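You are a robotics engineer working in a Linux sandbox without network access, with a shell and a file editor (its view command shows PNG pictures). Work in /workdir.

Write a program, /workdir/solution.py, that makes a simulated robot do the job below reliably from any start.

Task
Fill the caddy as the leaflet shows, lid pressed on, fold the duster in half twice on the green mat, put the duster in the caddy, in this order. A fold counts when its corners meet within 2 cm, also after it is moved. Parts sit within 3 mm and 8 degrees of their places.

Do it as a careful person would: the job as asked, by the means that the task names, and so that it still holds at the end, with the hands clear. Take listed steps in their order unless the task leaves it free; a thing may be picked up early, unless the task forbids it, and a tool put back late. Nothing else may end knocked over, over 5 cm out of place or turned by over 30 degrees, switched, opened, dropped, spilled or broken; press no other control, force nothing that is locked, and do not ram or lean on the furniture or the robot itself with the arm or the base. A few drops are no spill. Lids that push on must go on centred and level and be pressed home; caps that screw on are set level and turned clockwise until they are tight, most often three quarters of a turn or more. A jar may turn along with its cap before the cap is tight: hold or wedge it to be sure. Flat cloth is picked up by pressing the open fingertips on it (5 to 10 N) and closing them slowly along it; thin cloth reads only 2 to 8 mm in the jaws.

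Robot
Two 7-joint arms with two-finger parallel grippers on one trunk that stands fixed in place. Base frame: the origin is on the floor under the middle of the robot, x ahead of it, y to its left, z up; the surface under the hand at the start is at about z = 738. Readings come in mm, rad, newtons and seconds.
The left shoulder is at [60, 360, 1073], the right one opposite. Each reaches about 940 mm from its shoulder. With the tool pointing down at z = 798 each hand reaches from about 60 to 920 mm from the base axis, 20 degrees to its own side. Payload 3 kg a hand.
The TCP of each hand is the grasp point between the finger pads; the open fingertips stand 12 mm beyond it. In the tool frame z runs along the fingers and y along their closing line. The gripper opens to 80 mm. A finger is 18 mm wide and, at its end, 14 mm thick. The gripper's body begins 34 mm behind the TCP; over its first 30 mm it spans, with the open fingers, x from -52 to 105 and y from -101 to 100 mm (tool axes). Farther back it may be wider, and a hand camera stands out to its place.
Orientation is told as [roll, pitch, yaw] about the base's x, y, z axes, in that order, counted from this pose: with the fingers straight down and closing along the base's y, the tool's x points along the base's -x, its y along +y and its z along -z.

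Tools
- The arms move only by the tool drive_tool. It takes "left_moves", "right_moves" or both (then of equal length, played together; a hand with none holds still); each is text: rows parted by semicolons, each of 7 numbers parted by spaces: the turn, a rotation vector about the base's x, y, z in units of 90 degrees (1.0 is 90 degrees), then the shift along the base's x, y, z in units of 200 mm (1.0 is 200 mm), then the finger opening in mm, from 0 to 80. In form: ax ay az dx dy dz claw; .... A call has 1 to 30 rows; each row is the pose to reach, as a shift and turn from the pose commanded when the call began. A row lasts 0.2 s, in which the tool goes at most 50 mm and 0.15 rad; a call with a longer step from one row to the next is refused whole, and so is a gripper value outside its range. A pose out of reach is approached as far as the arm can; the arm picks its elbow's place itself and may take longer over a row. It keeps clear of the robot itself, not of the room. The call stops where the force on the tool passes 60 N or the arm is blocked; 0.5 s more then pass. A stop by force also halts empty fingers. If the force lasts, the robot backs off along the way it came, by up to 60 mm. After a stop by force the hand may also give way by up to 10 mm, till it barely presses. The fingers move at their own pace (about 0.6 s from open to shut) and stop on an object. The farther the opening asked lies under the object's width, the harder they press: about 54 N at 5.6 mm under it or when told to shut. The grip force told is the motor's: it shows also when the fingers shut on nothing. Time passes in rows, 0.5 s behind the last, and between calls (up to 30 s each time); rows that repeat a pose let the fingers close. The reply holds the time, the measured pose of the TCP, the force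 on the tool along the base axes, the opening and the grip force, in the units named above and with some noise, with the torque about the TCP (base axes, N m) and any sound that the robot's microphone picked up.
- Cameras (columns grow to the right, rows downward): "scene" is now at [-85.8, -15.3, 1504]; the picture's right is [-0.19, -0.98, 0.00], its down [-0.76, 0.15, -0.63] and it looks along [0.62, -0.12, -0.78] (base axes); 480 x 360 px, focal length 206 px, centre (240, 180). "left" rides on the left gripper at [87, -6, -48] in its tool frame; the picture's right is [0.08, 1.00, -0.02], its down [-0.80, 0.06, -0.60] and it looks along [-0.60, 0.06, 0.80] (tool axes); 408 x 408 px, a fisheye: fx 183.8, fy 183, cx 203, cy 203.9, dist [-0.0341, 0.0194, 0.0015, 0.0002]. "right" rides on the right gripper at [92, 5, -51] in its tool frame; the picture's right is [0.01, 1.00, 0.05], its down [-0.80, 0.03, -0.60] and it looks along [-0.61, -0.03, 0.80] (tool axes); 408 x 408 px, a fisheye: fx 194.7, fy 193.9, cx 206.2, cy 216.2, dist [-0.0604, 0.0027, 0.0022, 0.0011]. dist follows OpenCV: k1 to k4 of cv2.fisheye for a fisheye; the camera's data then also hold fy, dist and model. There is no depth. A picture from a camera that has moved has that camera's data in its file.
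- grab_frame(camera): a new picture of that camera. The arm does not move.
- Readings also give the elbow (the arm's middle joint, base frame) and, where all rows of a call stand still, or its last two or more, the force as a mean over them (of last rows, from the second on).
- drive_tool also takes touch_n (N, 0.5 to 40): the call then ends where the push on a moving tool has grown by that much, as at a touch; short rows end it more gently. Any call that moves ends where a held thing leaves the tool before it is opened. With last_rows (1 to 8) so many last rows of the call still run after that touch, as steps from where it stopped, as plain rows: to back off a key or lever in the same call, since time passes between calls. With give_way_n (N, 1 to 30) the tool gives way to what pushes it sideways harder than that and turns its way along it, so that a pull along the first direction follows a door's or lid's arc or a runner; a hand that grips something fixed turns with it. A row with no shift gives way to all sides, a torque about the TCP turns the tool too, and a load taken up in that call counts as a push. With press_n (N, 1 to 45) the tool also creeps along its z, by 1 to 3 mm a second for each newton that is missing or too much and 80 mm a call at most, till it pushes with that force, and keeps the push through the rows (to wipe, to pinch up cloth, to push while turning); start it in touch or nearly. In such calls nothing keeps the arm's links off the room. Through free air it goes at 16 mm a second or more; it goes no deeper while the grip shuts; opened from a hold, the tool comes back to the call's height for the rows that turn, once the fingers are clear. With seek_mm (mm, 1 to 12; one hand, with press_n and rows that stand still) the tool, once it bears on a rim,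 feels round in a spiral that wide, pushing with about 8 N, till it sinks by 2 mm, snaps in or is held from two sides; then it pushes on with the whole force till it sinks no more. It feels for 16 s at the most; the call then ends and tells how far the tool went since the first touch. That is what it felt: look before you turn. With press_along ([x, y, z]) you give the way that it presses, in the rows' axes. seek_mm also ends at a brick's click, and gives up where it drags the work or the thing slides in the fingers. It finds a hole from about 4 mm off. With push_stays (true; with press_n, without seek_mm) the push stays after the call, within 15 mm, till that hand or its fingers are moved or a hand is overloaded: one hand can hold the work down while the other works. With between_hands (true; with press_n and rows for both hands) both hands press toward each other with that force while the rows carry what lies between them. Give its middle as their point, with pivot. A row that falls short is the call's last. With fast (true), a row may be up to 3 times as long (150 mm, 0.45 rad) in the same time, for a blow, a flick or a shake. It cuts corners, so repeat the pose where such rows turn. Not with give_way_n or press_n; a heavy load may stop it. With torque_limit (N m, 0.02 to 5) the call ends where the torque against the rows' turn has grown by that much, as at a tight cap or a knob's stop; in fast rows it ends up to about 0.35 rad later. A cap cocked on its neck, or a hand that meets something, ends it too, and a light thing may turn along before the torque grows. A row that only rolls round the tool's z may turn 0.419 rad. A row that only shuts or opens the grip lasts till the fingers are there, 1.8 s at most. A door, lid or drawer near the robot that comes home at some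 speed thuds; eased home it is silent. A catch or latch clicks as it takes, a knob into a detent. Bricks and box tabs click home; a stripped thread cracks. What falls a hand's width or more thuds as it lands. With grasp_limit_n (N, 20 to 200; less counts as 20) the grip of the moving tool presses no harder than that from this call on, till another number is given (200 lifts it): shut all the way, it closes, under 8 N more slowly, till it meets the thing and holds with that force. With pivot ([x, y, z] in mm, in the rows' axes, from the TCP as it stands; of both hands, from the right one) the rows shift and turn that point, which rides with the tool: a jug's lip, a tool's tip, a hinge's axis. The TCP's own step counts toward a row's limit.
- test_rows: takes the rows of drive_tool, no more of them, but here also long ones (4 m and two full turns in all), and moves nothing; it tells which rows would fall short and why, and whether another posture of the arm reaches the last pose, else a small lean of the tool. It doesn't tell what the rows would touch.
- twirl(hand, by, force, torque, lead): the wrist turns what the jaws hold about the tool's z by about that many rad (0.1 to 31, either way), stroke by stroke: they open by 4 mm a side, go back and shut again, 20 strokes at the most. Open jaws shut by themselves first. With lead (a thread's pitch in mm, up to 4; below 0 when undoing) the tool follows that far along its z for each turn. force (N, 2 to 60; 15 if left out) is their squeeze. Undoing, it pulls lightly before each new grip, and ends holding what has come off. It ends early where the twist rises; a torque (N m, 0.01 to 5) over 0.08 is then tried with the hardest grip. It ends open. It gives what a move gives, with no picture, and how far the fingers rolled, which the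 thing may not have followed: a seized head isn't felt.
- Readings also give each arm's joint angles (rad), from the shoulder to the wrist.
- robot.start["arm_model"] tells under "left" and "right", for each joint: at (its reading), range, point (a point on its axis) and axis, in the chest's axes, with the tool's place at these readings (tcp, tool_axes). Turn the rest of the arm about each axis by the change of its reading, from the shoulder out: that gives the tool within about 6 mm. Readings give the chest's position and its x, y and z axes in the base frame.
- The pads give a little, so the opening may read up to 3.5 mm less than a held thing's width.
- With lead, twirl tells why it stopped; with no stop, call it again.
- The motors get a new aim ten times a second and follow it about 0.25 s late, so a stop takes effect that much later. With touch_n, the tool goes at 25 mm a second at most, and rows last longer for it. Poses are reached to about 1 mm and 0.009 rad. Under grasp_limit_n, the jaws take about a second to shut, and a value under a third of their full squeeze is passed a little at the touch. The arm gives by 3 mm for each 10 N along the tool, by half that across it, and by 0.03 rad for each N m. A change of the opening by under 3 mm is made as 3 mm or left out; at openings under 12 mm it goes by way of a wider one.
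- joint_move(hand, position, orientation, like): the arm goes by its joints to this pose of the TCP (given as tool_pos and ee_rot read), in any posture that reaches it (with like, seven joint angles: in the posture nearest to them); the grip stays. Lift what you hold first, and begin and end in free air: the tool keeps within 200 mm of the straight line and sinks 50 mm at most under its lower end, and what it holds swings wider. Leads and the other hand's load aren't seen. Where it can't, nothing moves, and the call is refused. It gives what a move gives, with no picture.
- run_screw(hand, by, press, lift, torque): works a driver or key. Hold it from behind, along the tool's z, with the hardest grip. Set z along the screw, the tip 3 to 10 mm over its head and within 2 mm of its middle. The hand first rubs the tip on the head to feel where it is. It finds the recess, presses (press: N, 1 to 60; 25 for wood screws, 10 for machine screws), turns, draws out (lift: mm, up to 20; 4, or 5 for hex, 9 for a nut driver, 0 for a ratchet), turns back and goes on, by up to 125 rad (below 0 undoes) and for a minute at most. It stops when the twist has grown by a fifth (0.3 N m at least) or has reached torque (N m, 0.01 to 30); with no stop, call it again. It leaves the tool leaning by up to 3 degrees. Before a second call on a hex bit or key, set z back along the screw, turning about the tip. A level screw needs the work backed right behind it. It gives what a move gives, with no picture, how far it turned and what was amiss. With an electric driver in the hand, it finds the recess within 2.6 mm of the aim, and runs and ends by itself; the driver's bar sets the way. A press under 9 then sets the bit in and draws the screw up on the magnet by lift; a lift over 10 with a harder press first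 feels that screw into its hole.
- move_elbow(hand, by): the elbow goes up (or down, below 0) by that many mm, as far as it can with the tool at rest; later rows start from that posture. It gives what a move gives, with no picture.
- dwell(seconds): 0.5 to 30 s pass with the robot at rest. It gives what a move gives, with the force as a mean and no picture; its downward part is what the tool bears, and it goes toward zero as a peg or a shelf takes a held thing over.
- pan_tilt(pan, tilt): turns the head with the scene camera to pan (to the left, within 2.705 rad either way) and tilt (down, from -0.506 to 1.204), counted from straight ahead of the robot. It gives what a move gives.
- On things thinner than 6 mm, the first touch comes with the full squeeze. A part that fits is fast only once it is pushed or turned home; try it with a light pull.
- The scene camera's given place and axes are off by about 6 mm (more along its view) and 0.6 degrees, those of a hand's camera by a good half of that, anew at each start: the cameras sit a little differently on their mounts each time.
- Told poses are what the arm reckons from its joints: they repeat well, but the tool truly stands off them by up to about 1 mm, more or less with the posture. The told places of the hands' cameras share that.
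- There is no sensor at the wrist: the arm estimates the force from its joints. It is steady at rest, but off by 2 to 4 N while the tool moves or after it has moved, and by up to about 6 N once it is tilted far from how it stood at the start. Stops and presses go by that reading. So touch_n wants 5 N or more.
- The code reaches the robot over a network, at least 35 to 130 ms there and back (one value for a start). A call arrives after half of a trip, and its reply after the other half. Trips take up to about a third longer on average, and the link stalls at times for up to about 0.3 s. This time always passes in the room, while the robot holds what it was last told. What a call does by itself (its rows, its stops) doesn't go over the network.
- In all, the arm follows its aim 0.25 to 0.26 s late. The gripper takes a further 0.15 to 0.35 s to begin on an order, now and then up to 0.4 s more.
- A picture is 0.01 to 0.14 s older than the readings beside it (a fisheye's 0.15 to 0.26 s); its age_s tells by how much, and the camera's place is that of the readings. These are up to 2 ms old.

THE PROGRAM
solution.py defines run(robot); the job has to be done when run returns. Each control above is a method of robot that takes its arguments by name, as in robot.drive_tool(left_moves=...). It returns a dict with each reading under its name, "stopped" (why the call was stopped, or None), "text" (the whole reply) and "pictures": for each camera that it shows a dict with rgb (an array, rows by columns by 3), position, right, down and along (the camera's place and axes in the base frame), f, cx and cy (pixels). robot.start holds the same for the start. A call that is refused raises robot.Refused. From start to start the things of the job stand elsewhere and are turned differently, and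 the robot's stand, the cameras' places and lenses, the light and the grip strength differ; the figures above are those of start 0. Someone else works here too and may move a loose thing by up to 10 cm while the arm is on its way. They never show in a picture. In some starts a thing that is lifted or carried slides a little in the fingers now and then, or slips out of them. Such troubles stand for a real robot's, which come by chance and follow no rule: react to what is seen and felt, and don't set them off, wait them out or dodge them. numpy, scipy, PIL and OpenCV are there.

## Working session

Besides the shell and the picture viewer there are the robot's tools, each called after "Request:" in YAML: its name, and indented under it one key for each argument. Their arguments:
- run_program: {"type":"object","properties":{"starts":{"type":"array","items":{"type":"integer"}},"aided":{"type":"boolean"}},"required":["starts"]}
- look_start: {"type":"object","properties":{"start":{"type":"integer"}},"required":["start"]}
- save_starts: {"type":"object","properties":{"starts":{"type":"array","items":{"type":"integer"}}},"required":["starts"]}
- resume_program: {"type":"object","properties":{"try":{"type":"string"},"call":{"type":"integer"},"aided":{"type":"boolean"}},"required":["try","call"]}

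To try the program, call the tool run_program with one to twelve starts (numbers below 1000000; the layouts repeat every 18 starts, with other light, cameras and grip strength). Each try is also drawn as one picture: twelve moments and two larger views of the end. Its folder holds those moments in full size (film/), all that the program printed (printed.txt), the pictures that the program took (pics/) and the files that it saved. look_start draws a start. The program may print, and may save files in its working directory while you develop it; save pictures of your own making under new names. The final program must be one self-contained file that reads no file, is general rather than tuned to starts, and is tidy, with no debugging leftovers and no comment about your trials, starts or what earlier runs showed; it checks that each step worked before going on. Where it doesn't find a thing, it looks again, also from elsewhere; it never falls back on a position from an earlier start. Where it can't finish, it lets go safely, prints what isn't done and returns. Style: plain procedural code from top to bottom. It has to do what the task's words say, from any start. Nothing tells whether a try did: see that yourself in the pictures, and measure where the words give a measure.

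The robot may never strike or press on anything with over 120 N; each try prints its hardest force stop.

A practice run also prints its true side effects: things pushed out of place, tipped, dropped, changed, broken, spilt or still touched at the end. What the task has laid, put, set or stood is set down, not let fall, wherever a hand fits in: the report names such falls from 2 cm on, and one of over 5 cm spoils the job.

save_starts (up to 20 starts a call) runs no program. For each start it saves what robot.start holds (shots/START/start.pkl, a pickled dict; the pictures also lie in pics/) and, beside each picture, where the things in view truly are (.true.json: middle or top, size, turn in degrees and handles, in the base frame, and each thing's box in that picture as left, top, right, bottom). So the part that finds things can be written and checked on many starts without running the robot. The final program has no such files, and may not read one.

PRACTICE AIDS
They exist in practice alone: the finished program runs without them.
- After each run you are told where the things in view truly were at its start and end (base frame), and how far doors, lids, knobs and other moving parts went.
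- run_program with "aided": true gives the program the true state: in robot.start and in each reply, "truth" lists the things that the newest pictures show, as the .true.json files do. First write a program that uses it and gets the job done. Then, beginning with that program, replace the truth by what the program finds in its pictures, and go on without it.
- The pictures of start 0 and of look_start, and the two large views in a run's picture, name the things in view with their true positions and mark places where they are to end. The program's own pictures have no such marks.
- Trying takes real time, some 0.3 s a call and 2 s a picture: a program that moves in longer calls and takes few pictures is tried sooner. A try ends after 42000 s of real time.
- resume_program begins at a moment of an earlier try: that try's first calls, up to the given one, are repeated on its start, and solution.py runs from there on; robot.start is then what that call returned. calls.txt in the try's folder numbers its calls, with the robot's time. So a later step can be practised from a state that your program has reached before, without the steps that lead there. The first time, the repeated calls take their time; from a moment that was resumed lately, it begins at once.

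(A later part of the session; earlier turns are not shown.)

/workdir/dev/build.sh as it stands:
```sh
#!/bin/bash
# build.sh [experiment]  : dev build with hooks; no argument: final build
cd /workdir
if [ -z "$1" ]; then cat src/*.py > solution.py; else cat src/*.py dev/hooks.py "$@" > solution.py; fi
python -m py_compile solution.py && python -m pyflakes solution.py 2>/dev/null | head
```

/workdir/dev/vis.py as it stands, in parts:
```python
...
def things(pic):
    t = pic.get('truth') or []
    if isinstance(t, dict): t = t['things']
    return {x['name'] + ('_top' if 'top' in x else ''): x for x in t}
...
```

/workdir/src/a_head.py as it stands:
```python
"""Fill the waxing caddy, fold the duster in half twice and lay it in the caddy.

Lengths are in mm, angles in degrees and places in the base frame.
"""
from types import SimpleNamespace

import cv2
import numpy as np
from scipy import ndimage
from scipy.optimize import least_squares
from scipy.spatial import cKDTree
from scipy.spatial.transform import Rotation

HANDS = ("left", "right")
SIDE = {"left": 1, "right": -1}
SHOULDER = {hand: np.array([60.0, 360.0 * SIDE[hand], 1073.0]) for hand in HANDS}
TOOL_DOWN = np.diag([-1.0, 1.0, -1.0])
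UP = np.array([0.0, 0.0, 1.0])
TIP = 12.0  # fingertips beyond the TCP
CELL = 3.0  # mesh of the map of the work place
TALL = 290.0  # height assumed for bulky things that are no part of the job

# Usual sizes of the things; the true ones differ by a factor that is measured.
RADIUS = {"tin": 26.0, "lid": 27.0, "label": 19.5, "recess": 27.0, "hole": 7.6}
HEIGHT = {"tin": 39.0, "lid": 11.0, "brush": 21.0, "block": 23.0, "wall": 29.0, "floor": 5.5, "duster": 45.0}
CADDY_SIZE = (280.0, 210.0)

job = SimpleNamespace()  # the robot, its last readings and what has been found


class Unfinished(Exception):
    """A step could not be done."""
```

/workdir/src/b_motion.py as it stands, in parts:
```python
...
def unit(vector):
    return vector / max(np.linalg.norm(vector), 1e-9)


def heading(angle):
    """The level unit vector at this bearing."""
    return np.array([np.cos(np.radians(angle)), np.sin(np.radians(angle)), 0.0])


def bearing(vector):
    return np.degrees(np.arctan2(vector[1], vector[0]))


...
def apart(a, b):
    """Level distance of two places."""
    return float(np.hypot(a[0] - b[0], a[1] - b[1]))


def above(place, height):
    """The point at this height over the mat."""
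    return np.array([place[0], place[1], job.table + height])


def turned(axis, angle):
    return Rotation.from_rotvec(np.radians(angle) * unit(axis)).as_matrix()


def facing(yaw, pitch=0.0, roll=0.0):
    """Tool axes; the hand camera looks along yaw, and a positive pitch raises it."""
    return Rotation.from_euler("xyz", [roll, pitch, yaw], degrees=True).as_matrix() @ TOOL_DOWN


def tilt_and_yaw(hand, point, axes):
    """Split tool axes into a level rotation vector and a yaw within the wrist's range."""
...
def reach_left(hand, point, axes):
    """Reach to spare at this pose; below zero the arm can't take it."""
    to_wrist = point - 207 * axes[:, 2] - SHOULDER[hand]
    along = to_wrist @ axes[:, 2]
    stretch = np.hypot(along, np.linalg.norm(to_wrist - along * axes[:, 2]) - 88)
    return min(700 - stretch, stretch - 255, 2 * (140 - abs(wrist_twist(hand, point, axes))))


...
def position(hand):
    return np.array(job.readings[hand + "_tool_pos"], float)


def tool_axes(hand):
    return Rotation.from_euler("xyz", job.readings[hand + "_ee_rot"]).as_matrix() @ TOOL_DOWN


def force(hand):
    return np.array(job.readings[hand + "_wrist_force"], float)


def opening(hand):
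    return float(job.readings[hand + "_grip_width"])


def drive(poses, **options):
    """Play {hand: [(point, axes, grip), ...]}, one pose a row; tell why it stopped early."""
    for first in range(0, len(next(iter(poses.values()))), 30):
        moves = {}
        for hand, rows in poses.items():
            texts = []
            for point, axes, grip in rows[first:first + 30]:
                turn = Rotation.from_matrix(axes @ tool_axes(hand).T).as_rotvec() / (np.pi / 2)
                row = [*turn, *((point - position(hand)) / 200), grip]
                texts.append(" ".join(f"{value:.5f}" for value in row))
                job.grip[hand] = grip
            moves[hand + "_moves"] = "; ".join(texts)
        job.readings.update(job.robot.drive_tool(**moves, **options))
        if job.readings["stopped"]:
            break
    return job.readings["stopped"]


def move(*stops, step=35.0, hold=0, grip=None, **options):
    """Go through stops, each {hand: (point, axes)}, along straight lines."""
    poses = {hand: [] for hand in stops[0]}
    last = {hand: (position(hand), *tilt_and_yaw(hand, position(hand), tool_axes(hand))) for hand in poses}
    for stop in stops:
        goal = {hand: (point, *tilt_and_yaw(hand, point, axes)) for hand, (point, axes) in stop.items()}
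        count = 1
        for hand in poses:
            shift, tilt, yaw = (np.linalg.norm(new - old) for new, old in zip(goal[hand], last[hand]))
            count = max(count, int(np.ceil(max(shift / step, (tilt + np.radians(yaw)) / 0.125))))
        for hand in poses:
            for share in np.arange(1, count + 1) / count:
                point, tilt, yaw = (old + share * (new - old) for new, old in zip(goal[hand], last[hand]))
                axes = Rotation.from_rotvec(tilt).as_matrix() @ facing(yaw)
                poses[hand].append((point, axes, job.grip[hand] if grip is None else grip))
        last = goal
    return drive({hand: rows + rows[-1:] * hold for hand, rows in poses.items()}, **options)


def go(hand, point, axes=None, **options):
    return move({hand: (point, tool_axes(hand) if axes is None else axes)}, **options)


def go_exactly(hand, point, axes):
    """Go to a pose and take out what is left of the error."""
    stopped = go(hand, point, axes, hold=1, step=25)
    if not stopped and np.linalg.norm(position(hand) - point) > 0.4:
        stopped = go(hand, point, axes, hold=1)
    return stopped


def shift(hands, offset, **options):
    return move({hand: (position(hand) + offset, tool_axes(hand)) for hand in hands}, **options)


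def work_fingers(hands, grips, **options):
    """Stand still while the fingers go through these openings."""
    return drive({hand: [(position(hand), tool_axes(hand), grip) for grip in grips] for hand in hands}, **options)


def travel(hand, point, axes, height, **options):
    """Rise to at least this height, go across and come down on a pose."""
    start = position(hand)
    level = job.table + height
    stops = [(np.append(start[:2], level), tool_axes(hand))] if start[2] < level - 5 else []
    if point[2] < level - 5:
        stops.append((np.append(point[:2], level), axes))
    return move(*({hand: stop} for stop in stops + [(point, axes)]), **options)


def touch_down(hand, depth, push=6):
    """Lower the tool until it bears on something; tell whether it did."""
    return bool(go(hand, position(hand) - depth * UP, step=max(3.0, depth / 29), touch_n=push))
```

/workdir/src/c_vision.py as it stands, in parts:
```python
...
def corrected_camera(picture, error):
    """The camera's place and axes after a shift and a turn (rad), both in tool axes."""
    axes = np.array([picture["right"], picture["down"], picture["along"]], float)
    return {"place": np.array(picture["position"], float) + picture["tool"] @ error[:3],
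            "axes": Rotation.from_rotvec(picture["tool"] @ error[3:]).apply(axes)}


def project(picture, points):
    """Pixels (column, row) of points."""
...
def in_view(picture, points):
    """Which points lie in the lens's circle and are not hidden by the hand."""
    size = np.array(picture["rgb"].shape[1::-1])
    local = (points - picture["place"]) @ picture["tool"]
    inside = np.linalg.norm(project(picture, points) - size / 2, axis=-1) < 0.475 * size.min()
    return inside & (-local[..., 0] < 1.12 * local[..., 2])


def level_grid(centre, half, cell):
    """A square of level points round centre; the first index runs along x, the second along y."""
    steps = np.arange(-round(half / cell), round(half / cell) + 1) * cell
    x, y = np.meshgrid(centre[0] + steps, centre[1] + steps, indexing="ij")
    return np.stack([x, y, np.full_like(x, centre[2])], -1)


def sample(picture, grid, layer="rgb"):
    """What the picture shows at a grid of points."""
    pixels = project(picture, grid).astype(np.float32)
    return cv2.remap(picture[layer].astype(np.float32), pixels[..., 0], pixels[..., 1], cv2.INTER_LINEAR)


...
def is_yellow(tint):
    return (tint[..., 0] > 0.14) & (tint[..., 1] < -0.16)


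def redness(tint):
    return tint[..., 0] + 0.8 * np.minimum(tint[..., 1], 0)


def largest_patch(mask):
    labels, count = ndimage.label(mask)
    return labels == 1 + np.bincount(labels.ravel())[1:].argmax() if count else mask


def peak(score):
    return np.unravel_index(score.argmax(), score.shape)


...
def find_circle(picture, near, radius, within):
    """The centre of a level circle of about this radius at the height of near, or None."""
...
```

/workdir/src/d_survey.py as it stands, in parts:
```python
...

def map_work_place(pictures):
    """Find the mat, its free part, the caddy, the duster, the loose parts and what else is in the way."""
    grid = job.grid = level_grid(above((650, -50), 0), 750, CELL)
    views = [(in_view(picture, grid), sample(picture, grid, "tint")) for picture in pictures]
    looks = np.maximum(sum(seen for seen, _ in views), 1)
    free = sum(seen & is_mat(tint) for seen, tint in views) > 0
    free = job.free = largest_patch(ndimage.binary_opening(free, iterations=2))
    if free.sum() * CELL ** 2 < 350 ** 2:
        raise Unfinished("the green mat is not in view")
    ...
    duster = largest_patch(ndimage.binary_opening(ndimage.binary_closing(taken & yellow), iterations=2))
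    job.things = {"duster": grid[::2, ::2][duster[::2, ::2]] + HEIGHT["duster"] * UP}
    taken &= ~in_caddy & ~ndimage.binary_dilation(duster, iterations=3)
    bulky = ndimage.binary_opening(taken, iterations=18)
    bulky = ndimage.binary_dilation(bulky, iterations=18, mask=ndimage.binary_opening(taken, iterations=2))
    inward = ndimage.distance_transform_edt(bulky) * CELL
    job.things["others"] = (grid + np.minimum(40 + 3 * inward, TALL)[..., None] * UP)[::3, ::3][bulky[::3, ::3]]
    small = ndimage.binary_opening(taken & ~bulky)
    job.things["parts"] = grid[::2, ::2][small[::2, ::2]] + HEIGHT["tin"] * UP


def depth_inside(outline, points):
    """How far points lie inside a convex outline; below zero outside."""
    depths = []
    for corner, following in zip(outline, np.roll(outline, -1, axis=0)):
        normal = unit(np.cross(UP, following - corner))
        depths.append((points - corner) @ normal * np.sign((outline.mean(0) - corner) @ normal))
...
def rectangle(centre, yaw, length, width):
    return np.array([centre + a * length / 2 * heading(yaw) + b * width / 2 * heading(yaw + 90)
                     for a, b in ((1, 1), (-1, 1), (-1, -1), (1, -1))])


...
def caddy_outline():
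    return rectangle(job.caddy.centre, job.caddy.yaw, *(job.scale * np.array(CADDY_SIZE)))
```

```bash
cd /workdir && python - <<'EOF'
s=open('src/a_head.py').read()
s=s.replace('''class Unfinished(Exception):
    """A step could not be done."""
''','''class Setback(Exception):
    """An attempt at a step went wrong."""
''').replace('''CADDY_SIZE = (280.0, 210.0)
''','''CADDY_SIZE = (280.0, 210.0)
IN_CADDY = {"recess": (-105.0, 43.0), "hole": (-105.0, -54.2), "tray": (35.0, 0.0)}  # ahead, to the left
BRUSH_LENGTH, HANDLE_LENGTH = 118.7, 74.0
''').replace('"tin": 26.0','"tin": 26.3')
open('src/a_head.py','w').write(s)

s=open('src/b_motion.py').read()
a=s.index('def move(*stops'); b=s.index('def go(hand')
s=s[:a]+'''def rows_through(stops, step=35.0, grip=None):
    """Rows along straight lines from the present poses through stops, each {hand: (point, axes)}."""
    poses = {hand: [] for hand in stops[0]}
    last = {hand: (position(hand), *tilt_and_yaw(hand, position(hand), tool_axes(hand))) for hand in poses}
    for stop in stops:
        goal = {hand: (point, *tilt_and_yaw(hand, point, axes)) for hand, (point, axes) in stop.items()}
        count = 1
        for hand in poses:
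            way, tilt, yaw = (np.linalg.norm(new - old) for new, old in zip(goal[hand], last[hand]))
            count = max(count, int(np.ceil(max(way / step, (tilt + np.radians(yaw)) / 0.125))))
        for hand in poses:
            for share in np.arange(1, count + 1) / count:
                point, tilt, yaw = (old + share * (new - old) for new, old in zip(goal[hand], last[hand]))
                axes = Rotation.from_rotvec(tilt).as_matrix() @ facing(yaw)
                poses[hand].append((point, axes, job.grip[hand] if grip is None else grip))
        last = goal
    return poses


def move(*stops, step=35.0, hold=0, grip=None, **options):
    poses = rows_through(stops, step, grip)
    return drive({hand: rows + rows[-1:] * hold for hand, rows in poses.items()}, **options)


def in_reach(*stops):
    """Whether the arms can follow the way through these stops."""
    poses = {hand: rows[::-(1 + len(rows) // 30)][::-1] for hand, rows in rows_through(stops).items()}
    return "fall short" not in job.robot.test_rows(**row_texts(poses))["text"]


'''+s[b:]
a=s.index('def drive(poses'); b=s.index('def rows_through')
s=s[:a]+'''def row_texts(poses):
    """{hand: [(point, axes, grip), ...]} in the form that drive_tool takes."""
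    texts = {}
    for hand, rows in poses.items():
        numbers = [[*Rotation.from_matrix(axes @ tool_axes(hand).T).as_rotvec() / (np.pi / 2),
                    *(point - position(hand)) / 200, grip] for point, axes, grip in rows]
        texts[hand + "_moves"] = "; ".join(" ".join(f"{value:.5f}" for value in row) for row in numbers)
    return texts


def drive(poses, **options):
    """Play {hand: [(point, axes, grip), ...]}, one pose a row; tell why it stopped early."""
    for first in range(0, len(next(iter(poses.values()))), 30):
        part = {hand: rows[first:first + 30] for hand, rows in poses.items()}
        job.readings.update(job.robot.drive_tool(**row_texts(part), **options))
        job.grip.update({hand: rows[-1][2] for hand, rows in part.items()})
        if job.readings["stopped"]:
            break
    return job.readings["stopped"]


'''+s[b:]
a=s.index('def travel('); b=s.index('def touch_down')
s=s[:a]+s[b:]
open('src/b_motion.py','w').write(s)

s=open('src/d_survey.py').read()
s=s.replace('Unfinished','Setback')
s=s.replace('''def map_work_place(pictures):''','''def survey():
    """Look over the whole mat with both hand cameras, from other places each time, and map it."""
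    job.surveys += 1
    pictures = []
    move({hand: (above(position(hand), max(position(hand)[2] - job.table, 200)), tool_axes(hand)) for hand in HANDS})
    for x, y, pitch in ((480, 40, 0), (690, -160, -6)):
        middle = above((x, y), 380) + 30 * heading(110 * job.surveys)
        move({hand: (middle + [0, 230 * SIDE[hand], 0], facing(0, pitch)) for hand in HANDS}, step=45, hold=1, grip=80)
        pictures += [take_picture(hand) for hand in HANDS]
    park(*HANDS)
    map_work_place(pictures)
    return pictures


def park(*hands):
    move({hand: (above((480, 420 * SIDE[hand]), 330), facing(0)) for hand in hands}, step=45)


def open_spot(near, room):
    """A spot of bare mat near a place, with this much room round it if there is."""
    space = np.minimum(ndimage.distance_transform_edt(job.free) * CELL, room)
    return above(job.grid[peak(space - 0.15 * np.linalg.norm(job.grid - above(near, 0), axis=-1))], 0)


def feel_table():
    """Find the height of the mat by touch."""
    pictures = survey()
    travel("right", above(open_spot((500, -100), 130), TIP + 35), facing(0), grip=0)
    if not touch_down("right", 75):
        raise Setback("the mat was not felt")
    job.table = position("right")[2] - TIP
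    shift(["right"], 110 * UP, grip=80)
    map_work_place(pictures)


def map_work_place(pictures):''')
s=s.replace('''+ HEIGHT["tin"] * UP

''','''+ HEIGHT["tin"] * UP
    sideways = max(job.mat[1] - job.mat[0], job.mat[2] - job.mat[1], key=lambda edge: abs(unit(edge)[1]))
    sideways = sideways * np.sign(sideways @ (job.caddy.centre - job.mat.mean(0)))
    beyond = (grid - job.mat.mean(0) - sideways / 2) @ unit(sideways)
    fence = grid[::4, ::4][((abs(beyond - 62) < 6) & (depth_inside(job.mat, grid) > -70))[::4, ::4]]
    job.things["beside the mat"] = np.concatenate([fence + height * UP for height in range(20, 221, 40)])

''',1)
s+='''def caddy_place(name, height=0.0):
    ahead, left = job.scale * np.array(IN_CADDY[name])
    return above(job.caddy.centre + ahead * heading(job.caddy.yaw) + left * heading(job.caddy.yaw + 90), height)


def height_of(name):
    return job.scale * HEIGHT[name]


def forget(place, radius):
    """Take a part off the map of what is in the way."""
    for name in ("parts", "duster"):
        points = job.things[name]
        job.things[name] = points[np.linalg.norm(points[:, :2] - place[:2], axis=1) > radius]


# ---------------------------------------------------------------- keeping clear

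def obstacles():
    """Points on the tops of all things that a hand could meet."""
    grid = level_grid(above(job.caddy.centre, 0), 200, 8).reshape(-1, 3)
    grid = grid[depth_inside(caddy_outline(), grid) > 0]
    tray = rectangle(caddy_place("tray"), job.caddy.yaw, *[job.scale * CADDY_SIZE[1]] * 2)
    depth = depth_inside(tray, grid)
    heights = np.select([depth > 10, depth > -4], [height_of("floor"), height_of("wall")], height_of("block"))
    return np.concatenate([grid + heights[:, None] * UP, *job.things.values()])


def hand_boxes(grip):
    """Fingertips, fingers, body, camera and wrist as (low, high) corners in tool axes."""
    return np.array([[[-9, -grip / 2 - 14, -12], [9, grip / 2 + 14, TIP]],
                     [[-13, -grip / 2 - 40, -34], [13, grip / 2 + 40, -12]],
                     [[-45, -101, -120], [40, 101, -34]],
                     [[40, -28, -80], [108, 28, -33]],
                     [[-60, -60, -280], [60, 60, -120]]])


def clearance(point, axes, boxes, points):
    """Least distance of points from the boxes of a hand at a pose; below zero inside."""
    local = (points - point) @ axes
    local = local[(np.abs(local[:, :2]) < 150).all(1)]
    gaps = np.abs(local[:, None] - boxes.mean(1)) - (boxes[:, 1] - boxes[:, 0]) / 2
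    return gaps.max(-1).min(initial=100)


def ranked_poses(hand, choices, grip):
    """The (point, axes) of choices (point, axes, drawback) that the hand can take, best first."""
    points, boxes, ranked = obstacles(), hand_boxes(grip), []
    yaw_now = tilt_and_yaw(hand, position(hand), tool_axes(hand))[1]
    for point, axes, drawback in choices:
        spare = reach_left(hand, point, axes)
        room = clearance(point, axes, boxes, points) if spare > 5 else -np.inf
        if room > -6:
            turn = abs(tilt_and_yaw(hand, point, axes)[1] - yaw_now)
            ranked.append((3 * min(room, 20) + min(spare, 50) - 0.1 * turn - drawback, point, axes))
    return [entry[1:] for entry in sorted(ranked, key=lambda entry: -entry[0])]


def route(hand, point, axes, load=None):
    """Stops that lead up, across and down to a pose; a load (a box in tool axes) is carried as low as can be."""
    points, boxes = obstacles(), hand_boxes(opening(hand))
    boxes = boxes if load is None else np.array([*boxes, load])
    ends = [(position(hand), tool_axes(hand)), (point, axes)]
    for height in (55, 75, 100, 130, 170, 220, 290, 370)[2 * (load is None):]:
        stops = [{hand: (above(end, max(height, end[2] - job.table)), end_axes)} for end, end_axes in ends]
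        across = rows_through(stops)[hand][len(rows_through(stops[:1])[hand]) - 1:]
        if min(clearance(*row[:2], boxes, points) for row in across) > 12:
            break
    return stops + [{hand: (point, axes)}]


def travel(hand, point, axes, load=None, **options):
    stopped = move(*route(hand, point, axes, load), **options)
    if stopped or np.linalg.norm(position(hand) - point) > 10:
        raise Setback(f"the {hand} hand did not arrive: {stopped}")


def travel_to_best(hand, poses, back=0.0, load=None, **options):
    """Go to the first of the poses that the arm can get to, or that far above it; give the pose."""
    for point, axes in poses[:8]:
        if in_reach(*route(hand, point, axes, load)):
            travel(hand, point + back * UP, axes, load, **options)
            return point, axes
    raise Setback(f"a place is out of the {hand} hand's reach")


'''
open('src/d_survey.py','w').write(s)
EOF
cat > src/e_parts.py <<'EOF'
# ---------------------------------------------------------------- close looks

def viewpoints(hand, place, distance=115):
    """Poses that bring the hand camera over a place, or as nearly so as reach and room allow."""
    choices = []
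    inward = heading(bearing(SHOULDER[hand] - place))
    for short, pitch in ((0, 0), (0, 25), (50, 0), (50, 25), (100, -10)):
        for yaw in range(0, 360, 15):
            axes = facing(yaw, pitch)
            if short < 100 or heading(yaw) @ inward < -0.7:
                choices.append((place + distance * UP + short * inward - axes @ CAMERA, axes, 1.5 * short + 2 * abs(pitch)))
    return ranked_poses(hand, choices, 80)


def look_at(hand, place, distance=115, load=None):
    travel_to_best(hand, viewpoints(hand, place, distance), load=load, hold=1)
    return take_picture(hand)


def hand_for(place):
    """The right hand, which serves the caddy, wherever it reaches with ease; else the nearer one."""
    distances = {hand: apart(place, SHOULDER[hand]) for hand in HANDS}
    return "right" if distances["right"] < max(740, distances["left"]) else "left"


def sight_seat(name, within=25, load=None):
    """Look down on the recess or the hole, and put the caddy where it is seen."""
    expected = caddy_place(name, height_of("block"))
    found = find_circle(look_at("right", expected, load=load), expected, job.scale * RADIUS[name], within)
    if found is None:
        raise Setback(f"the caddy's {name} is not where it was expected")
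    job.caddy.centre = job.caddy.centre + found - expected
    return found


def measure_caddy():
    """Find the caddy's recess and hole, and from them its place, its yaw and the size of the things."""
    for last in (False, True):
        try:
            recess = sight_seat("recess", within=45)
            break
        except Setback:
            job.caddy.yaw += 180
            if last:
                raise
    expected = caddy_place("hole", height_of("block"))
    go("right", position("right") + expected - recess, hold=1)
    hole = find_circle(take_picture("right"), expected, RADIUS["hole"], 25)
    if hole is None:
        raise Setback("the caddy's hole was not found")
    job.scale = apart(recess, hole) / apart(IN_CADDY["recess"], IN_CADDY["hole"])
    job.caddy.yaw = bearing(recess - hole) - 90
    job.caddy.centre = above(job.caddy.centre + recess - caddy_place("recess"), 0)


def calibrate_camera():
    """See the recess and the hole from several sides, and work out how the right camera sits on its hand."""
    names = ("recess", "hole")
    seats = np.array([caddy_place(name, height_of("block")) for name in names])
    sightings = []
    for seat, turn, distance in ((0, 0, 110), (1, 0, 110), (1, 150, 110), (0, 150, 110), (0, 150, 230), (0, 0, 230)):
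        axes = facing(bearing(seats[0] - SHOULDER["right"]) + turn - 10)
        travel("right", seats[seat] + distance * UP - axes @ CAMERA, axes, hold=1)
        picture = take_picture("right")
        for index, name in enumerate(names):
            found = find_circle(picture, seats[index], job.scale * RADIUS[name], 18)
            if found is not None:
                sightings.append((picture, index, project(picture, found)))

    def misfits(values):
        places = seats + np.c_[values[6:].reshape(2, 2), [0, 0]]
        pixels = [project({**picture, **corrected_camera(picture, values[:6])}, places[index]) - pixel
                  for picture, index, pixel in sightings]
        return np.concatenate([*pixels, 0.5 * values[:6] / [3, 3, 3, 0.005, 0.005, 0.005]])

    fit = least_squares(misfits, np.zeros(10), loss="soft_l1")
    log('calib', len(sightings), fit.x[:3], np.degrees(fit.x[3:6]), fit.x[6:], fit.fun)
    if len(sightings) < 7 or np.percentile(np.abs(fit.fun), 85) > 1.5:
        raise Setback("the views of the caddy do not agree")
    job.camera_error["right"] = fit.x[:6]


# ---------------------------------------------------------------- picking up and setting down

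def lowest_grasp(axes, grip):
    """Height of the TCP at which the fingertips just clear what lies under them."""
    return 1.5 + np.abs(axes[2]) @ [9, grip / 2 + 14, TIP]


def grasp(hand, point, axes, width):
    """Come down gently round a thing and shut the fingers on it."""
    if go(hand, point, axes, step=5, touch_n=8) and position(hand)[2] > point[2] + 3:
        raise Setback("the fingers met something on their way down")
    work_fingers([hand], [0, 0], grasp_limit_n=200)
    log('grasp', hand, width, opening(hand), position(hand) - point)
    check_hold(hand, width)


def check_hold(hand, width):
    if abs(opening(hand) - width) > 7:
        raise Setback("the fingers do not hold the part")


def let_go(hand, wider=20):
    work_fingers([hand], [min(opening(hand) + wider, 80)] * 2)


def round_load(name):
    radius = job.scale * RADIUS[name]
    return [[-radius, -radius, 0], [radius, radius, height_of(name)]]


def set_down(hand, poses, load, width):
    """Carry what the hand holds to one of the poses and stand it on the mat."""
    travel_to_best(hand, poses, back=6, load=load, step=25)
    check_hold(hand, width)
    touch_down(hand, 9)
    let_go(hand)
    shift([hand], 110 * UP)
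    park(hand)


def find_round(name, picture, near, within):
    """The middle of the top of the tin or the lid; only the lid has a label inside its rim."""
    found = find_circle(picture, near, job.scale * RADIUS[name], within)
    if found is None or is_yellow(sample(picture, level_grid(found, 12, 1), "tint")).mean() < 0.5:
        return None
    size = job.scale * RADIUS["label"] * (1 if name == "lid" else 0.85)
    label = find_circle(picture, found, size, 5)
    return label if name == "lid" else found if label is None else None


def pick_round(name, guesses):
    """Grasp the tin or the lid, centred in the right hand, after bringing it into that hand's reach."""
    width = 2 * job.scale * RADIUS[name]
    for guess in guesses:
        hand, top = hand_for(guess), above(guess, height_of(name))
        centre = find_round(name, look_at(hand, top), top, 40)
        if centre is not None:
            break
        park(hand)
    else:
        raise Setback(f"the {name} was not found")
    forget(centre, 45)
    direct = hand == "right" and apart(centre, SHOULDER[hand]) < 780
    choices = []
    for pitch in (0,) if direct else (0, 10, 20, 30, 40, -10, -20):
        for yaw in range(0, 360, 15):
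            axes = facing(yaw, pitch)
            choices.append((above(centre, max(0.85 * height_of(name), lowest_grasp(axes, 80))), axes, 2 * abs(pitch)))
    point, axes = travel_to_best(hand, ranked_poses(hand, choices, 80), back=25, grip=80)
    grasp(hand, point, axes, width)
    if not direct:
        spot = above(open_spot((520, -60), 110), point[2] - job.table)
        choices = [(spot, turned(UP, turn) @ axes, 0) for turn in range(0, 360, 30)]
        set_down(hand, ranked_poses(hand, choices, 80), round_load(name), width)
        if apart(spot, centre) < 30:
            raise Setback(f"there is no room to bring the {name} nearer")
        return pick_round(name, [spot])
    offset = (centre - position(hand)) @ tool_axes(hand)
    return np.array([offset[0], 0, position(hand)[2] - job.table])


def fit_in(point, axes, depth, push):
    """From just over a seat, bring the held part to its place at this pose; it enters by that depth."""
    go_exactly("right", point + (depth + 4) * UP, axes)
    touch_down("right", depth + 12)
    log('touched', position("right") - point, force("right"))
    if position("right")[2] > point[2] + depth / 2:
        work_fingers(["right"], [0] * 3, press_n=push, press_along=[0, 0, -1], seek_mm=6)
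        log('sought', position("right") - point, job.readings['text'][-300:])
    work_fingers(["right"], [0] * 8, press_n=push, press_along=[0, 0, -1])
    log('pressed', position("right") - point, force("right"), opening("right"))


# ---------------------------------------------------------------- filling the caddy

def seat_tin():
    """Stand the tin in the caddy's recess."""
    foot = pick_round("tin", job.guesses["tin"])
    load, width = round_load("tin"), 2 * job.scale * RADIUS["tin"]
    recess = sight_seat("recess", load=load)
    floor = above(recess, height_of("floor"))
    choices = [(floor - facing(yaw) @ foot, facing(yaw), 0) for yaw in job.caddy.yaw + np.arange(0, 360, 15)]
    point, axes = travel_to_best("right", ranked_poses("right", choices, 70), back=35, load=load, step=25)
    check_hold("right", width)
    fit_in(point, axes, height_of("block") - height_of("floor"), 15)
    let_go("right", 12)
    top = floor + height_of("tin") * UP
    seen = find_round("tin", look_at("right", top), top, 20)
    log('tin seen', None if seen is None else seen - top)
    if seen is None or apart(seen, top) > 2.5:
        raise Setback("the tin does not stand in its recess")


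def close_tin():
    """Set the lid on the tin and press it home."""
    foot = pick_round("lid", job.guesses["lid"])
    load, width = round_load("lid"), 2 * job.scale * RADIUS["lid"]
    top = caddy_place("recess", height_of("floor") + height_of("tin"))
    top = find_round("tin", look_at("right", top, load=load), top, 25)
    if top is None:
        raise Setback("the tin is not where it was put")
    depth = height_of("lid") - 2
    choices = [(top - depth * UP - facing(yaw) @ foot, facing(yaw), 0) for yaw in range(0, 360, 15)]
    point, axes = travel_to_best("right", ranked_poses("right", choices, 70), back=25, load=load, step=25)
    check_hold("right", width)
    fit_in(point, axes, depth, 20)
    let_go("right", 12)
    go("right", top + (TIP + 25) * UP)
    work_fingers(["right"], [0, 0])
    go_exactly("right", top + (TIP + 14) * UP, axes)
    touch_down("right", 18)
    log('lid top', position("right") - top - TIP * UP)
    work_fingers(["right"], [0] * 14, press_n=45)
    log('lid top', position("right") - top - TIP * UP, force("right"))
    shift(["right"], 40 * UP, grip=80)
    seen = find_round("lid", look_at("right", top), top + 2 * UP, 20)
    log('lid seen', None if seen is None else seen - top)


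def find_brush(picture, near):
    """The end of the red handle and the level direction from it to the bristles, or None."""
    grid = level_grid(above(near, height_of("brush") / 2), 120, 1)
    red = redness(sample(picture, grid, "tint")) * in_view(picture, grid)
    handle = grid[largest_patch(ndimage.binary_opening(red > max(0.65 * np.percentile(red, 99.3), 0.35), iterations=2))]
    if len(handle) < 700:
        return None
    along = np.linalg.svd(handle - handle.mean(0), full_matrices=False)[2][0]
    spread = (handle - handle.mean(0)) @ along
    if abs(np.ptp(spread) / (job.scale * HANDLE_LENGTH) - 1) > 0.15:
        return None
    along *= -np.sign(spread.min() + spread.max())  # the handle thickens toward the bristles
    return handle.mean(0) - 0.543 * job.scale * HANDLE_LENGTH * along, along


def brush_load(hand, along):
    ends = np.outer([-0.62, 0.45], job.scale * BRUSH_LENGTH * along @ tool_axes(hand))
    return [ends.min(0) - 10, ends.max(0) + 10]


def slanted_grasp(place, yaw):
    """The grasp of a lying brush from which a quarter turn of the hand stands it on its handle."""
    axes = facing(yaw, 43)
    return above(place, lowest_grasp(axes, 50)), axes


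def pick_brush(guesses, relay=True):
    """Take the brush aslant in the right hand; give its handle's end and its direction in tool axes."""
    width = height_of("brush")
    for guess in guesses:
        hand = "right" if not relay or apart(guess, SHOULDER["left"]) > 780 else "left"
        found = find_brush(look_at(hand, above(guess, width / 2), 135), guess)
        if found:
            break
        park(hand)
    else:
        raise Setback("the brush was not found")
    end, along = found
    middle = end + 0.9 * job.scale * HANDLE_LENGTH * along
    for share in np.linspace(0, 1, 9):
        forget(end + share * job.scale * BRUSH_LENGTH * along, 24)
    if not relay:
        poses = ranked_poses(hand, [(*slanted_grasp(middle + 5 * along, bearing(along)), 0)], 50)
        grasp(hand, *travel_to_best(hand, poses, back=25, grip=50), width)
        return (above(end, 0.35 * width) - position(hand)) @ tool_axes(hand), unit(along + 0.035 * UP) @ tool_axes(hand)

    choices = []
    for turn in (0, 180):
        for pitch, roll in ((0, 0), (20, 0), (40, 0), (-15, 0), (0, 12), (0, -12), (20, 12), (20, -12)):
            axes = facing(bearing(along) + turn, pitch, roll)
            choices.append((above(middle, lowest_grasp(axes, 45)), axes, abs(pitch) + 4 * abs(roll)))
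    point, axes = travel_to_best(hand, ranked_poses(hand, choices, 45), back=25, grip=45)
    grasp(hand, point, axes, width)
    spot = above(open_spot((520, -60), 130), point[2] - job.table)
    outward = bearing(spot - SHOULDER["right"])
    choices = [(*slanted_grasp(spot, outward + turn), abs(turn - 80)) for turn in range(-90, 181, 15)]
    poses = [(spot, turned(UP, bearing(-slanted[:, 2]) - bearing(along)) @ axes)
             for _, slanted in ranked_poses("right", choices, 50)]
    set_down(hand, [pose for pose in poses if reach_left(hand, *pose) > 5], brush_load(hand, along), width)
    return pick_brush([spot], relay=False)


def stand_brush():
    """Stand the brush on its handle in the caddy's hole."""
    end, along = pick_brush(job.guesses["brush"])
    lying = tool_axes("right") @ along
    load, width = brush_load("right", lying), height_of("brush")
    upright = turned(np.cross(lying, UP), np.degrees(np.arccos(lying[2]))) @ tool_axes("right")
    hole = sight_seat("hole", load=load)
    floor = above(hole, height_of("floor"))
    choices = [(floor - turned(UP, turn) @ upright @ end, turned(UP, turn) @ upright, 0) for turn in range(0, 360, 10)]
    point, axes = travel_to_best("right", ranked_poses("right", choices, 40), back=40, load=load, step=25)
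    log('brush yaw', bearing(axes[:, 2]) - job.caddy.yaw, np.array(job.readings['right_joint angles']))
    check_hold("right", width)
    take_picture("right")
    fit_in(point, axes, height_of("block") - height_of("floor"), 12)
    take_picture("right")
    let_go("right")
    go("right", position("right") - 60 * tool_axes("right")[:, 2], step=15)
    take_picture("right")
    shift(["right"], 100 * UP)


EOF
python - <<'EOF'
s=open('/workdir/src/a_head.py').read()
s=s.replace('''CELL = 3.0''','''CAMERA = np.array([90.0, 0.0, -50.0])  # about where a hand camera sits, in tool axes
CELL = 3.0''')
open('/workdir/src/a_head.py','w').write(s)
EOF
cat > dev/hooks.py <<'EOF'


# ---- development hooks
import pickle, time, sys, copy, traceback
DEV = SimpleNamespace(n=0, truth={}, tag='', t0=time.time(), log=open('log.txt', 'w'), keep=True, calls=0, last={})
def log(*a):
    txt = ' '.join(np.array2string(x, precision=1, suppress_small=True, separator=',', max_line_width=999).replace('\n', '').replace(' ', '') if isinstance(x, np.ndarray) else ('%.2f' % x if isinstance(x, (float, np.floating)) else str(x)) for x in a)
    DEV.log.write('[%d %.0f] %s\n' % (DEV.calls, job.readings['time_s'], txt)); DEV.log.flush()
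def note_truth(r):
    tr = r.get('truth') or []
    if isinstance(tr, dict): tr = tr['things']
    for t in tr: DEV.truth[t['name'] + ('_top' if 'top' in t else '')] = t
def where(): return '<'.join([f.name for f in traceback.extract_stack()[::-1] if f.filename == traceback.extract_stack()[-1].filename and f.name not in ('where', 'call', 'drive', 'move', 'go', 'run', 'take_picture', 'snap')][:3])
class Spy:
    def __init__(s, robot):
        s.r = robot; s.start = robot.start; s.Refused = robot.Refused; note_truth(robot.start); DEV.calls = 0
    def __getattr__(s, name):
        def call(**k):
            r = getattr(s.r, name)(**k); DEV.calls += 1; note_truth(r); DEV.last = r
            if r.get('stopped') and 'as much as was asked' not in r['stopped']: log('STOP', where(), r['stopped'][:110])
            if name == 'test_rows' and 'short' in r['text']: log('SHORT', where(), r['text'][:150])
            ex = {k: v for k, v in r.items() if 'sound' in k or 'heard' in k or 'microphone' in k}
            if ex: log('SOUND', where(), ex)
            return r
        return call
_take_picture = take_picture
def take_picture(camera):
    p = _take_picture(camera); DEV.n += 1
    if DEV.keep:
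        d = {k: v for k, v in p.items() if k != 'tint'}; d['truth'] = DEV.last.get('truth'); d['table'] = getattr(job, 'table', None); d['tools'] = {h: (position(h), tool_axes(h), opening(h)) for h in HANDS}
        d['state'] = {k: v for k, v in job.__dict__.items() if k not in ('robot', 'readings', 'grid', 'free')}; d['call'] = DEV.calls
        pickle.dump(d, open('snap_%03d_%s_%s.pkl' % (DEV.n, camera, DEV.tag or where().replace('look_at<', '').split('<')[0]), 'wb'))
    return p
def snap(camera, tag):
    DEV.tag = tag; p = take_picture(camera); DEV.tag = ''; return p
def true(name, key='centre'): return np.array(DEV.truth[name][key], float)
def dev_begin(robot):
    job.robot = Spy(robot); job.readings = dict(robot.start)
    if 'left_tool_pos' not in job.readings: job.readings.update(robot.dwell(seconds=0.5))
    job.grip = {h: opening(h) if job.readings[h + '_gripper_force'] < 5 else 0 for h in HANDS}
    job.camera_error = {h: np.zeros(6) for h in HANDS}; job.mat_tint = {}; job.table = 740.; job.caddy = None; job.scale = 1.0; job.surveys = 0
EOF
cat > dev/x_parts.py <<'EOF'
def run(robot):
    dev_begin(robot)
    try:
        feel_table(); log('table', job.table, DEV.truth['green mat_top']['top'])
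        log([round(apart(job.guesses[k][0], true(n))) for k, n in (('tin', 'wax tin'), ('lid', 'tin lid'), ('brush', 'wax brush'))], job.dbg[9:])
        measure_caddy(); calibrate_camera(); measure_caddy(); log('caddy', job.caddy.centre - true('caddy'), job.caddy.yaw - 90 - DEV.truth['caddy']['yaw'], job.scale, true('caddy', 'size')[1] / 280)
        for step in (seat_tin, close_tin, stand_brush):
            log(step.__name__); step(); park('right')
    except Exception as e:
        log(traceback.format_exc()[-600:])
    for n in ('wax tin', 'tin lid', 'wax brush'): log(n, DEV.truth.get(n))
EOF
dev/build.sh dev/x_parts.py
```

```text
(no output)
```

Request:
run_program:
  starts: [0,3,5]
  aided: true

```text
start 0: the program ran to its end; ended at 251 s after 146 calls; force stops 0; side effects: none; picture: runs/035_start0/film.png
truly, at the start (base frame, mm): wax tin middle [774.0, 75.0, 757.0], turned 113.0 degrees; wax brush middle [653.0, 185.0, 747.0], turned 169.0 degrees; tin lid middle [744.0, 258.0, 743.0], turned 63.0 degrees; duster middle [500.0, 203.0, 754.0], its own corners [[593.0, 241.0, 739.0], [589.0, 159.0, 752.0], [394.0, 193.0, 738.0], [473.0, 301.0, 738.0]], 27% lying open; green mat top [699.0, -129.0, 738.0], turned -92.0 degrees; caddy top [583.0, -429.0, 743.0], turned -85.0 degrees; caddy middle [548.0, -432.0, 752.0], turned -85.0 degrees; waxing caddy leaflet middle [848.0, -241.0, 865.0], turned -85.0 degrees
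truly, at the end (base frame, mm): wax tin middle [435.0, -404.0, 769.0], turned 120.0 degrees; wax brush middle [623.0, -462.0, 753.0], turned -5.0 degrees; tin lid middle [435.0, -404.0, 787.0], turned 2.0 degrees; duster middle [500.0, 203.0, 754.0], its own corners [[593.0, 241.0, 739.0], [589.0, 159.0, 752.0], [394.0, 193.0, 738.0], [473.0, 301.0, 738.0]], 27% lying open; green mat top [699.0, -129.0, 738.0], turned -92.0 degrees; caddy top [579.0, -438.0, 743.0], turned -86.0 degrees; ladder rung middle [466.0, -655.0, 848.0], turned -92.0 degrees; caddy middle [544.0, -441.0, 752.0], turned -86.0 degrees; ladder rung middle [529.0, -657.0, 848.0], turned -92.0 degrees; ladder rung middle [591.0, -660.0, 848.0], turned -92.0 degrees; rung stand middle [529.0, -657.0, 753.0], turned -2.0 degrees

start 3: the program ran to its end; ended at 0 s after 1 calls; force stops 0; side effects: none; picture: runs/035_start3/film.png
truly, at the start (base frame, mm): wax tin middle [849.0, 59.0, 763.0], turned 62.0 degrees; wax brush middle [763.0, 132.0, 752.0], turned 160.0 degrees; tin lid middle [697.0, -116.0, 748.0], turned 44.0 degrees; duster middle [610.0, 118.0, 758.0], its own corners [[712.0, 151.0, 743.0], [697.0, 80.0, 765.0], [496.0, 85.0, 743.0], [575.0, 209.0, 743.0]], 26% lying open; green mat top [758.0, -185.0, 742.0], turned -101.0 degrees; caddy top [640.0, -460.0, 748.0], turned -103.0 degrees; caddy middle [603.0, -451.0, 758.0], turned -103.0 degrees; waxing caddy leaflet middle [939.0, -279.0, 884.0], turned -98.0 degrees; ladder rung middle [561.0, -687.0, 847.0], turned -72.0 degrees; ladder rung middle [448.0, -668.0, 839.0], turned -101.0 degrees; ladder rung middle [504.0, -706.0, 847.0], turned -72.0 degrees
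truly, at the end (base frame, mm): wax tin middle [849.0, 59.0, 763.0], turned 62.0 degrees; wax brush middle [763.0, 132.0, 752.0], turned 160.0 degrees; tin lid middle [697.0, -116.0, 748.0], turned 44.0 degrees; duster middle [610.0, 118.0, 758.0], its own corners [[712.0, 151.0, 743.0], [697.0, 80.0, 765.0], [496.0, 85.0, 743.0], [575.0, 209.0, 743.0]], 26% lying open; green mat top [758.0, -185.0, 742.0], turned -101.0 degrees; caddy top [640.0, -460.0, 748.0], turned -103.0 degrees; caddy middle [603.0, -451.0, 758.0], turned -103.0 degrees; waxing caddy leaflet middle [939.0, -279.0, 884.0], turned -98.0 degrees; ladder rung middle [561.0, -687.0, 847.0], turned -72.0 degrees; ladder rung middle [448.0, -668.0, 839.0], turned -101.0 degrees; ladder rung middle [504.0, -706.0, 847.0], turned -72.0 degrees

start 5: the program ran to its end; ended at 36 s after 19 calls; force stops 0; side effects: none; picture: runs/035_start5/film.png
truly, at the start (base frame, mm): wax tin middle [673.0, 106.0, 755.0], turned 174.0 degrees; wax brush middle [559.0, 245.0, 743.0], turned -154.0 degrees; tin lid middle [783.0, 326.0, 740.0], turned 39.0 degrees; duster middle [474.0, 113.0, 750.0], its own corners [[538.0, 211.0, 735.0], [567.0, 152.0, 756.0], [413.0, 39.0, 735.0], [387.0, 166.0, 735.0]], 26% lying open; green mat top [782.0, 21.0, 734.0], turned -56.0 degrees; caddy top [898.0, -287.0, 740.0], turned -54.0 degrees
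truly, at the end (base frame, mm): wax tin middle [673.0, 106.0, 755.0], turned 174.0 degrees; wax brush middle [559.0, 245.0, 743.0], turned -154.0 degrees; tin lid middle [783.0, 326.0, 740.0], turned 39.0 degrees; duster middle [474.0, 113.0, 750.0], its own corners [[538.0, 211.0, 735.0], [567.0, 152.0, 756.0], [413.0, 39.0, 735.0], [387.0, 166.0, 735.0]], 26% lying open; green mat top [782.0, 21.0, 734.0], turned -56.0 degrees; caddy top [898.0, -287.0, 740.0], turned -54.0 degrees; ladder rung middle [960.0, -505.0, 833.0], turned -56.0 degrees; ladder rung middle [914.0, -537.0, 833.0], turned -56.0 degrees; ladder rung middle [1007.0, -474.0, 833.0], turned -56.0 degrees; caddy middle [868.0, -309.0, 749.0], turned -54.0 degrees; rung stand middle [960.0, -505.0, 748.0], turned 34.0 degrees
```

```bash
cd /workdir && cut -c1-330 runs/035_start*/log.txt
```

```text
[11 20] table 738.20 [699.0, -129.0, 738.0]
[11 20] [3, 9, 5] [0.41, 0.12, 0.07, 0.31, 0.17, 0.14, 0.71, 0.32, 0.31]
[28 45] calib 10 [3.4,1.7,-1.3] [-0.1,-0.1,-0.2] [-2.9,2.,-2.9,0.9] [-0.1,0.1,0.2,-0.1,-0.1,-0.4,-0.,0.2,-0.1,-0.2,0.2,0.2,-0.,-0.2,-0.1,-0.1,0.3,0.3,-0.,0.3,0.6,0.3,-0.2,-0.3,-0.2,-0.4]
[33 48] caddy [-0.3,0.3,-13.8] -0.15 1.00 1.00
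[33 48] seat_tin
[40 61] grasp left 52.79 49.90 [-0.1,-0.3,0.]
[53 83] grasp right 52.79 49.90 [0.,0.,0.]
[61 92] touched [0.3,-0.,6.2] [-2.7,-2.6,-0.2]
[62 95] pressed [1.4,-0.2,5.8] [-2.7,-1.8,10.8] 49.90
[66 98] tin seen [1.8,-0.,-0.]
[67 100] close_tin
[71 104] SHORT in_reach<travel_to_best<pick_round left hand would fall short: row 14, 15, 16 (row 14: joint 7 at its end (1 is at the shoulder); short by 1.0 mm and 1.501 rad; another posture of the a
[75 110] grasp left 54.20 52.90 [-0.5,-0.3,-0.6]
[88 132] grasp right 54.20 52.80 [0.2,-0.1,-0.4]
[95 138] SOUND touch_down<fit_in<close_tin {'heard': 'snap'}
[95 139] touched [-0.4,-0.1,8.6] [-0.6,-1.9,-1.7]
[96 156] sought [-1.3,-6.8,8.1] ght_elbow: [193.1, -445.1, 1359.0]
right joints allow a turn about the tool's z of: [2.967, -4.363]
the right tool went since the first touch: [-1.1, -6.7, 0.0]
chest position: [-0.1, -0.0, 1073.1]
chest axes: [[1.0, 0.0, 0.0], [0.0, 1.0, -0.0001], [0.0, 0.0001, 1.0]]
head pan, tilt: [-0.194, 0.892]
[97 159] pressed [-1.1,-6.5,8.] [-2.8,-2.7,17.5] 52.60
[103 166] lid top [0.1,0.1,9.8]
[104 169] lid top [1.1,0.2,9.] [-8.7,0.4,46.7]
[108 173] lid seen [-0.2,-7.1,2.]
[109 175] stand_brush
[116 185] grasp left 21.08 17.60 [0.2,-0.4,-0.1]
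[129 210] grasp right 21.08 17.60 [0.7,-0.4,0.2]
[134 222] brush yaw -25.24 [-2.2,1.2,1.3,2.8,-2.6,0.8,1.5]
[138 225] touched [1.,0.2,12.5] [-3.6,-2.5,-2.1]
[139 242] sought [-2.2,5.8,12.] bow: [-47.1, -654.9, 1162.0]
right joints allow a turn about the tool's z of: [1.047, -5.934]
the right tool went since the first touch: [-2.9, 5.5, -0.4]
chest position: [-0.4, 0.2, 1073.2]
chest axes: [[1.0, 0.0, 0.0002], [0.0, 1.0, -0.0001], [-0.0002, 0.0001, 1.0]]
head pan, tilt: [-0.194, 0.892]
[140 244] pressed [-1.8,6.3,11.9] [-4.2,-4.7,12.7] 17.60
[146 251] wax tin {'name': 'wax tin', 'centre': [435.0, -404.0, 769.0], 'size': [53.0, 53.0, 39.0], 'yaw': 120.0, 'tilt': 0, 'foot_top_z': [749.0, 788.0]}
[146 251] tin lid {'name': 'tin lid', 'centre': [435.0, -404.0, 787.0], 'size': [54.0, 54.0, 11.0], 'yaw': 2.0, 'tilt': 0, 'foot_top_z': [782.0, 792.0]}
[146 251] wax brush {'name': 'wax brush', 'centre': [623.0, -462.0, 753.0], 'size': [22.0, 22.0, 119.0], 'yaw': -5.0, 'tilt': 88, 'foot_top_z': [739.0, 766.0]}
[0 0] :] * hold for hand, rows in poses.items()}, **options)
  File "solution.py", line 131, in drive
    job.readings.update(job.robot.drive_tool(**row_texts(part), **options))
                        ~~~~~~~~~~~~~~~~~~~~^^^^^^^^^^^^^^^^^^^^^^^^^^^^^^
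  File "solution.py", line 834, in call
    r = getattr(s.r, name)(**k); DEV.calls += 1; note_truth(r); DEV.last = r
           ~~~~~~~~~~~~^^
Refused: 80.2 is not a number from 0 to 80

[0 0] wax tin {'name': 'wax tin', 'centre': [849.0, 59.0, 763.0], 'size': [58.0, 58.0, 43.0], 'yaw': 62.0, 'tilt': 0, 'foot_top_z': [742.0, 785.0]}
[0 0] tin lid {'name': 'tin lid', 'centre': [697.0, -116.0, 748.0], 'size': [60.0, 60.0, 12.0], 'yaw': 44.0, 'tilt': 0, 'foot_top_z': [742.0, 754.0]}
[0 0] wax brush {'name': 'wax brush', 'centre': [763.0, 132.0, 752.0], 'size': [24.0, 24.0, 131.0], 'yaw': 160.0, 'tilt': 88, 'foot_top_z': [734.0, 769.0]}
[11 21] table 734.90 [782.0, 21.0, 734.0]
[11 21] [3, 8, 1] [0.42, 0.16, 0.13, 0.39, 0.18, 0.12, 0.71, 0.49, 0.27]
[19 36] ure_caddy(); calibrate_camera(); measure_caddy(); log('caddy', job.caddy.centre - true('caddy'), job.caddy.yaw - 90 - DEV.truth['caddy']['yaw'], job.scale, true('caddy', 'size')[1] / 280)
                     ~~~~~~~~~~~~~~~~^^
  File "solution.py", line 574, in calibrate_camera
    travel("right", seats[seat] + distance * UP - axes @ CAMERA, axes, hold=1)
    ~~~~~~^^^^^^^^^^^^^^^^^^^^^^^^^^^^^^^^^^^^^^^^^^^^^^^^^^^^^^^^^^^^^^^^^^^^
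  File "solution.py", line 500, in travel
    raise Setback(f"the {hand} hand did not arrive: {stopped}")
<run_path>.Setback: the right hand did not arrive: None

[19 36] wax tin {'name': 'wax tin', 'centre': [673.0, 106.0, 755.0], 'size': [56.0, 56.0, 42.0], 'yaw': 174.0, 'tilt': 0, 'foot_top_z': [734.0, 775.0]}
[19 36] tin lid {'name': 'tin lid', 'centre': [783.0, 326.0, 740.0], 'size': [58.0, 58.0, 11.0], 'yaw': 39.0, 'tilt': 0, 'foot_top_z': [734.0, 745.0]}
[19 36] wax brush {'name': 'wax brush', 'centre': [559.0, 245.0, 743.0], 'size': [23.0, 23.0, 127.0], 'yaw': -154.0, 'tilt': 88, 'foot_top_z': [727.0, 760.0]}
```

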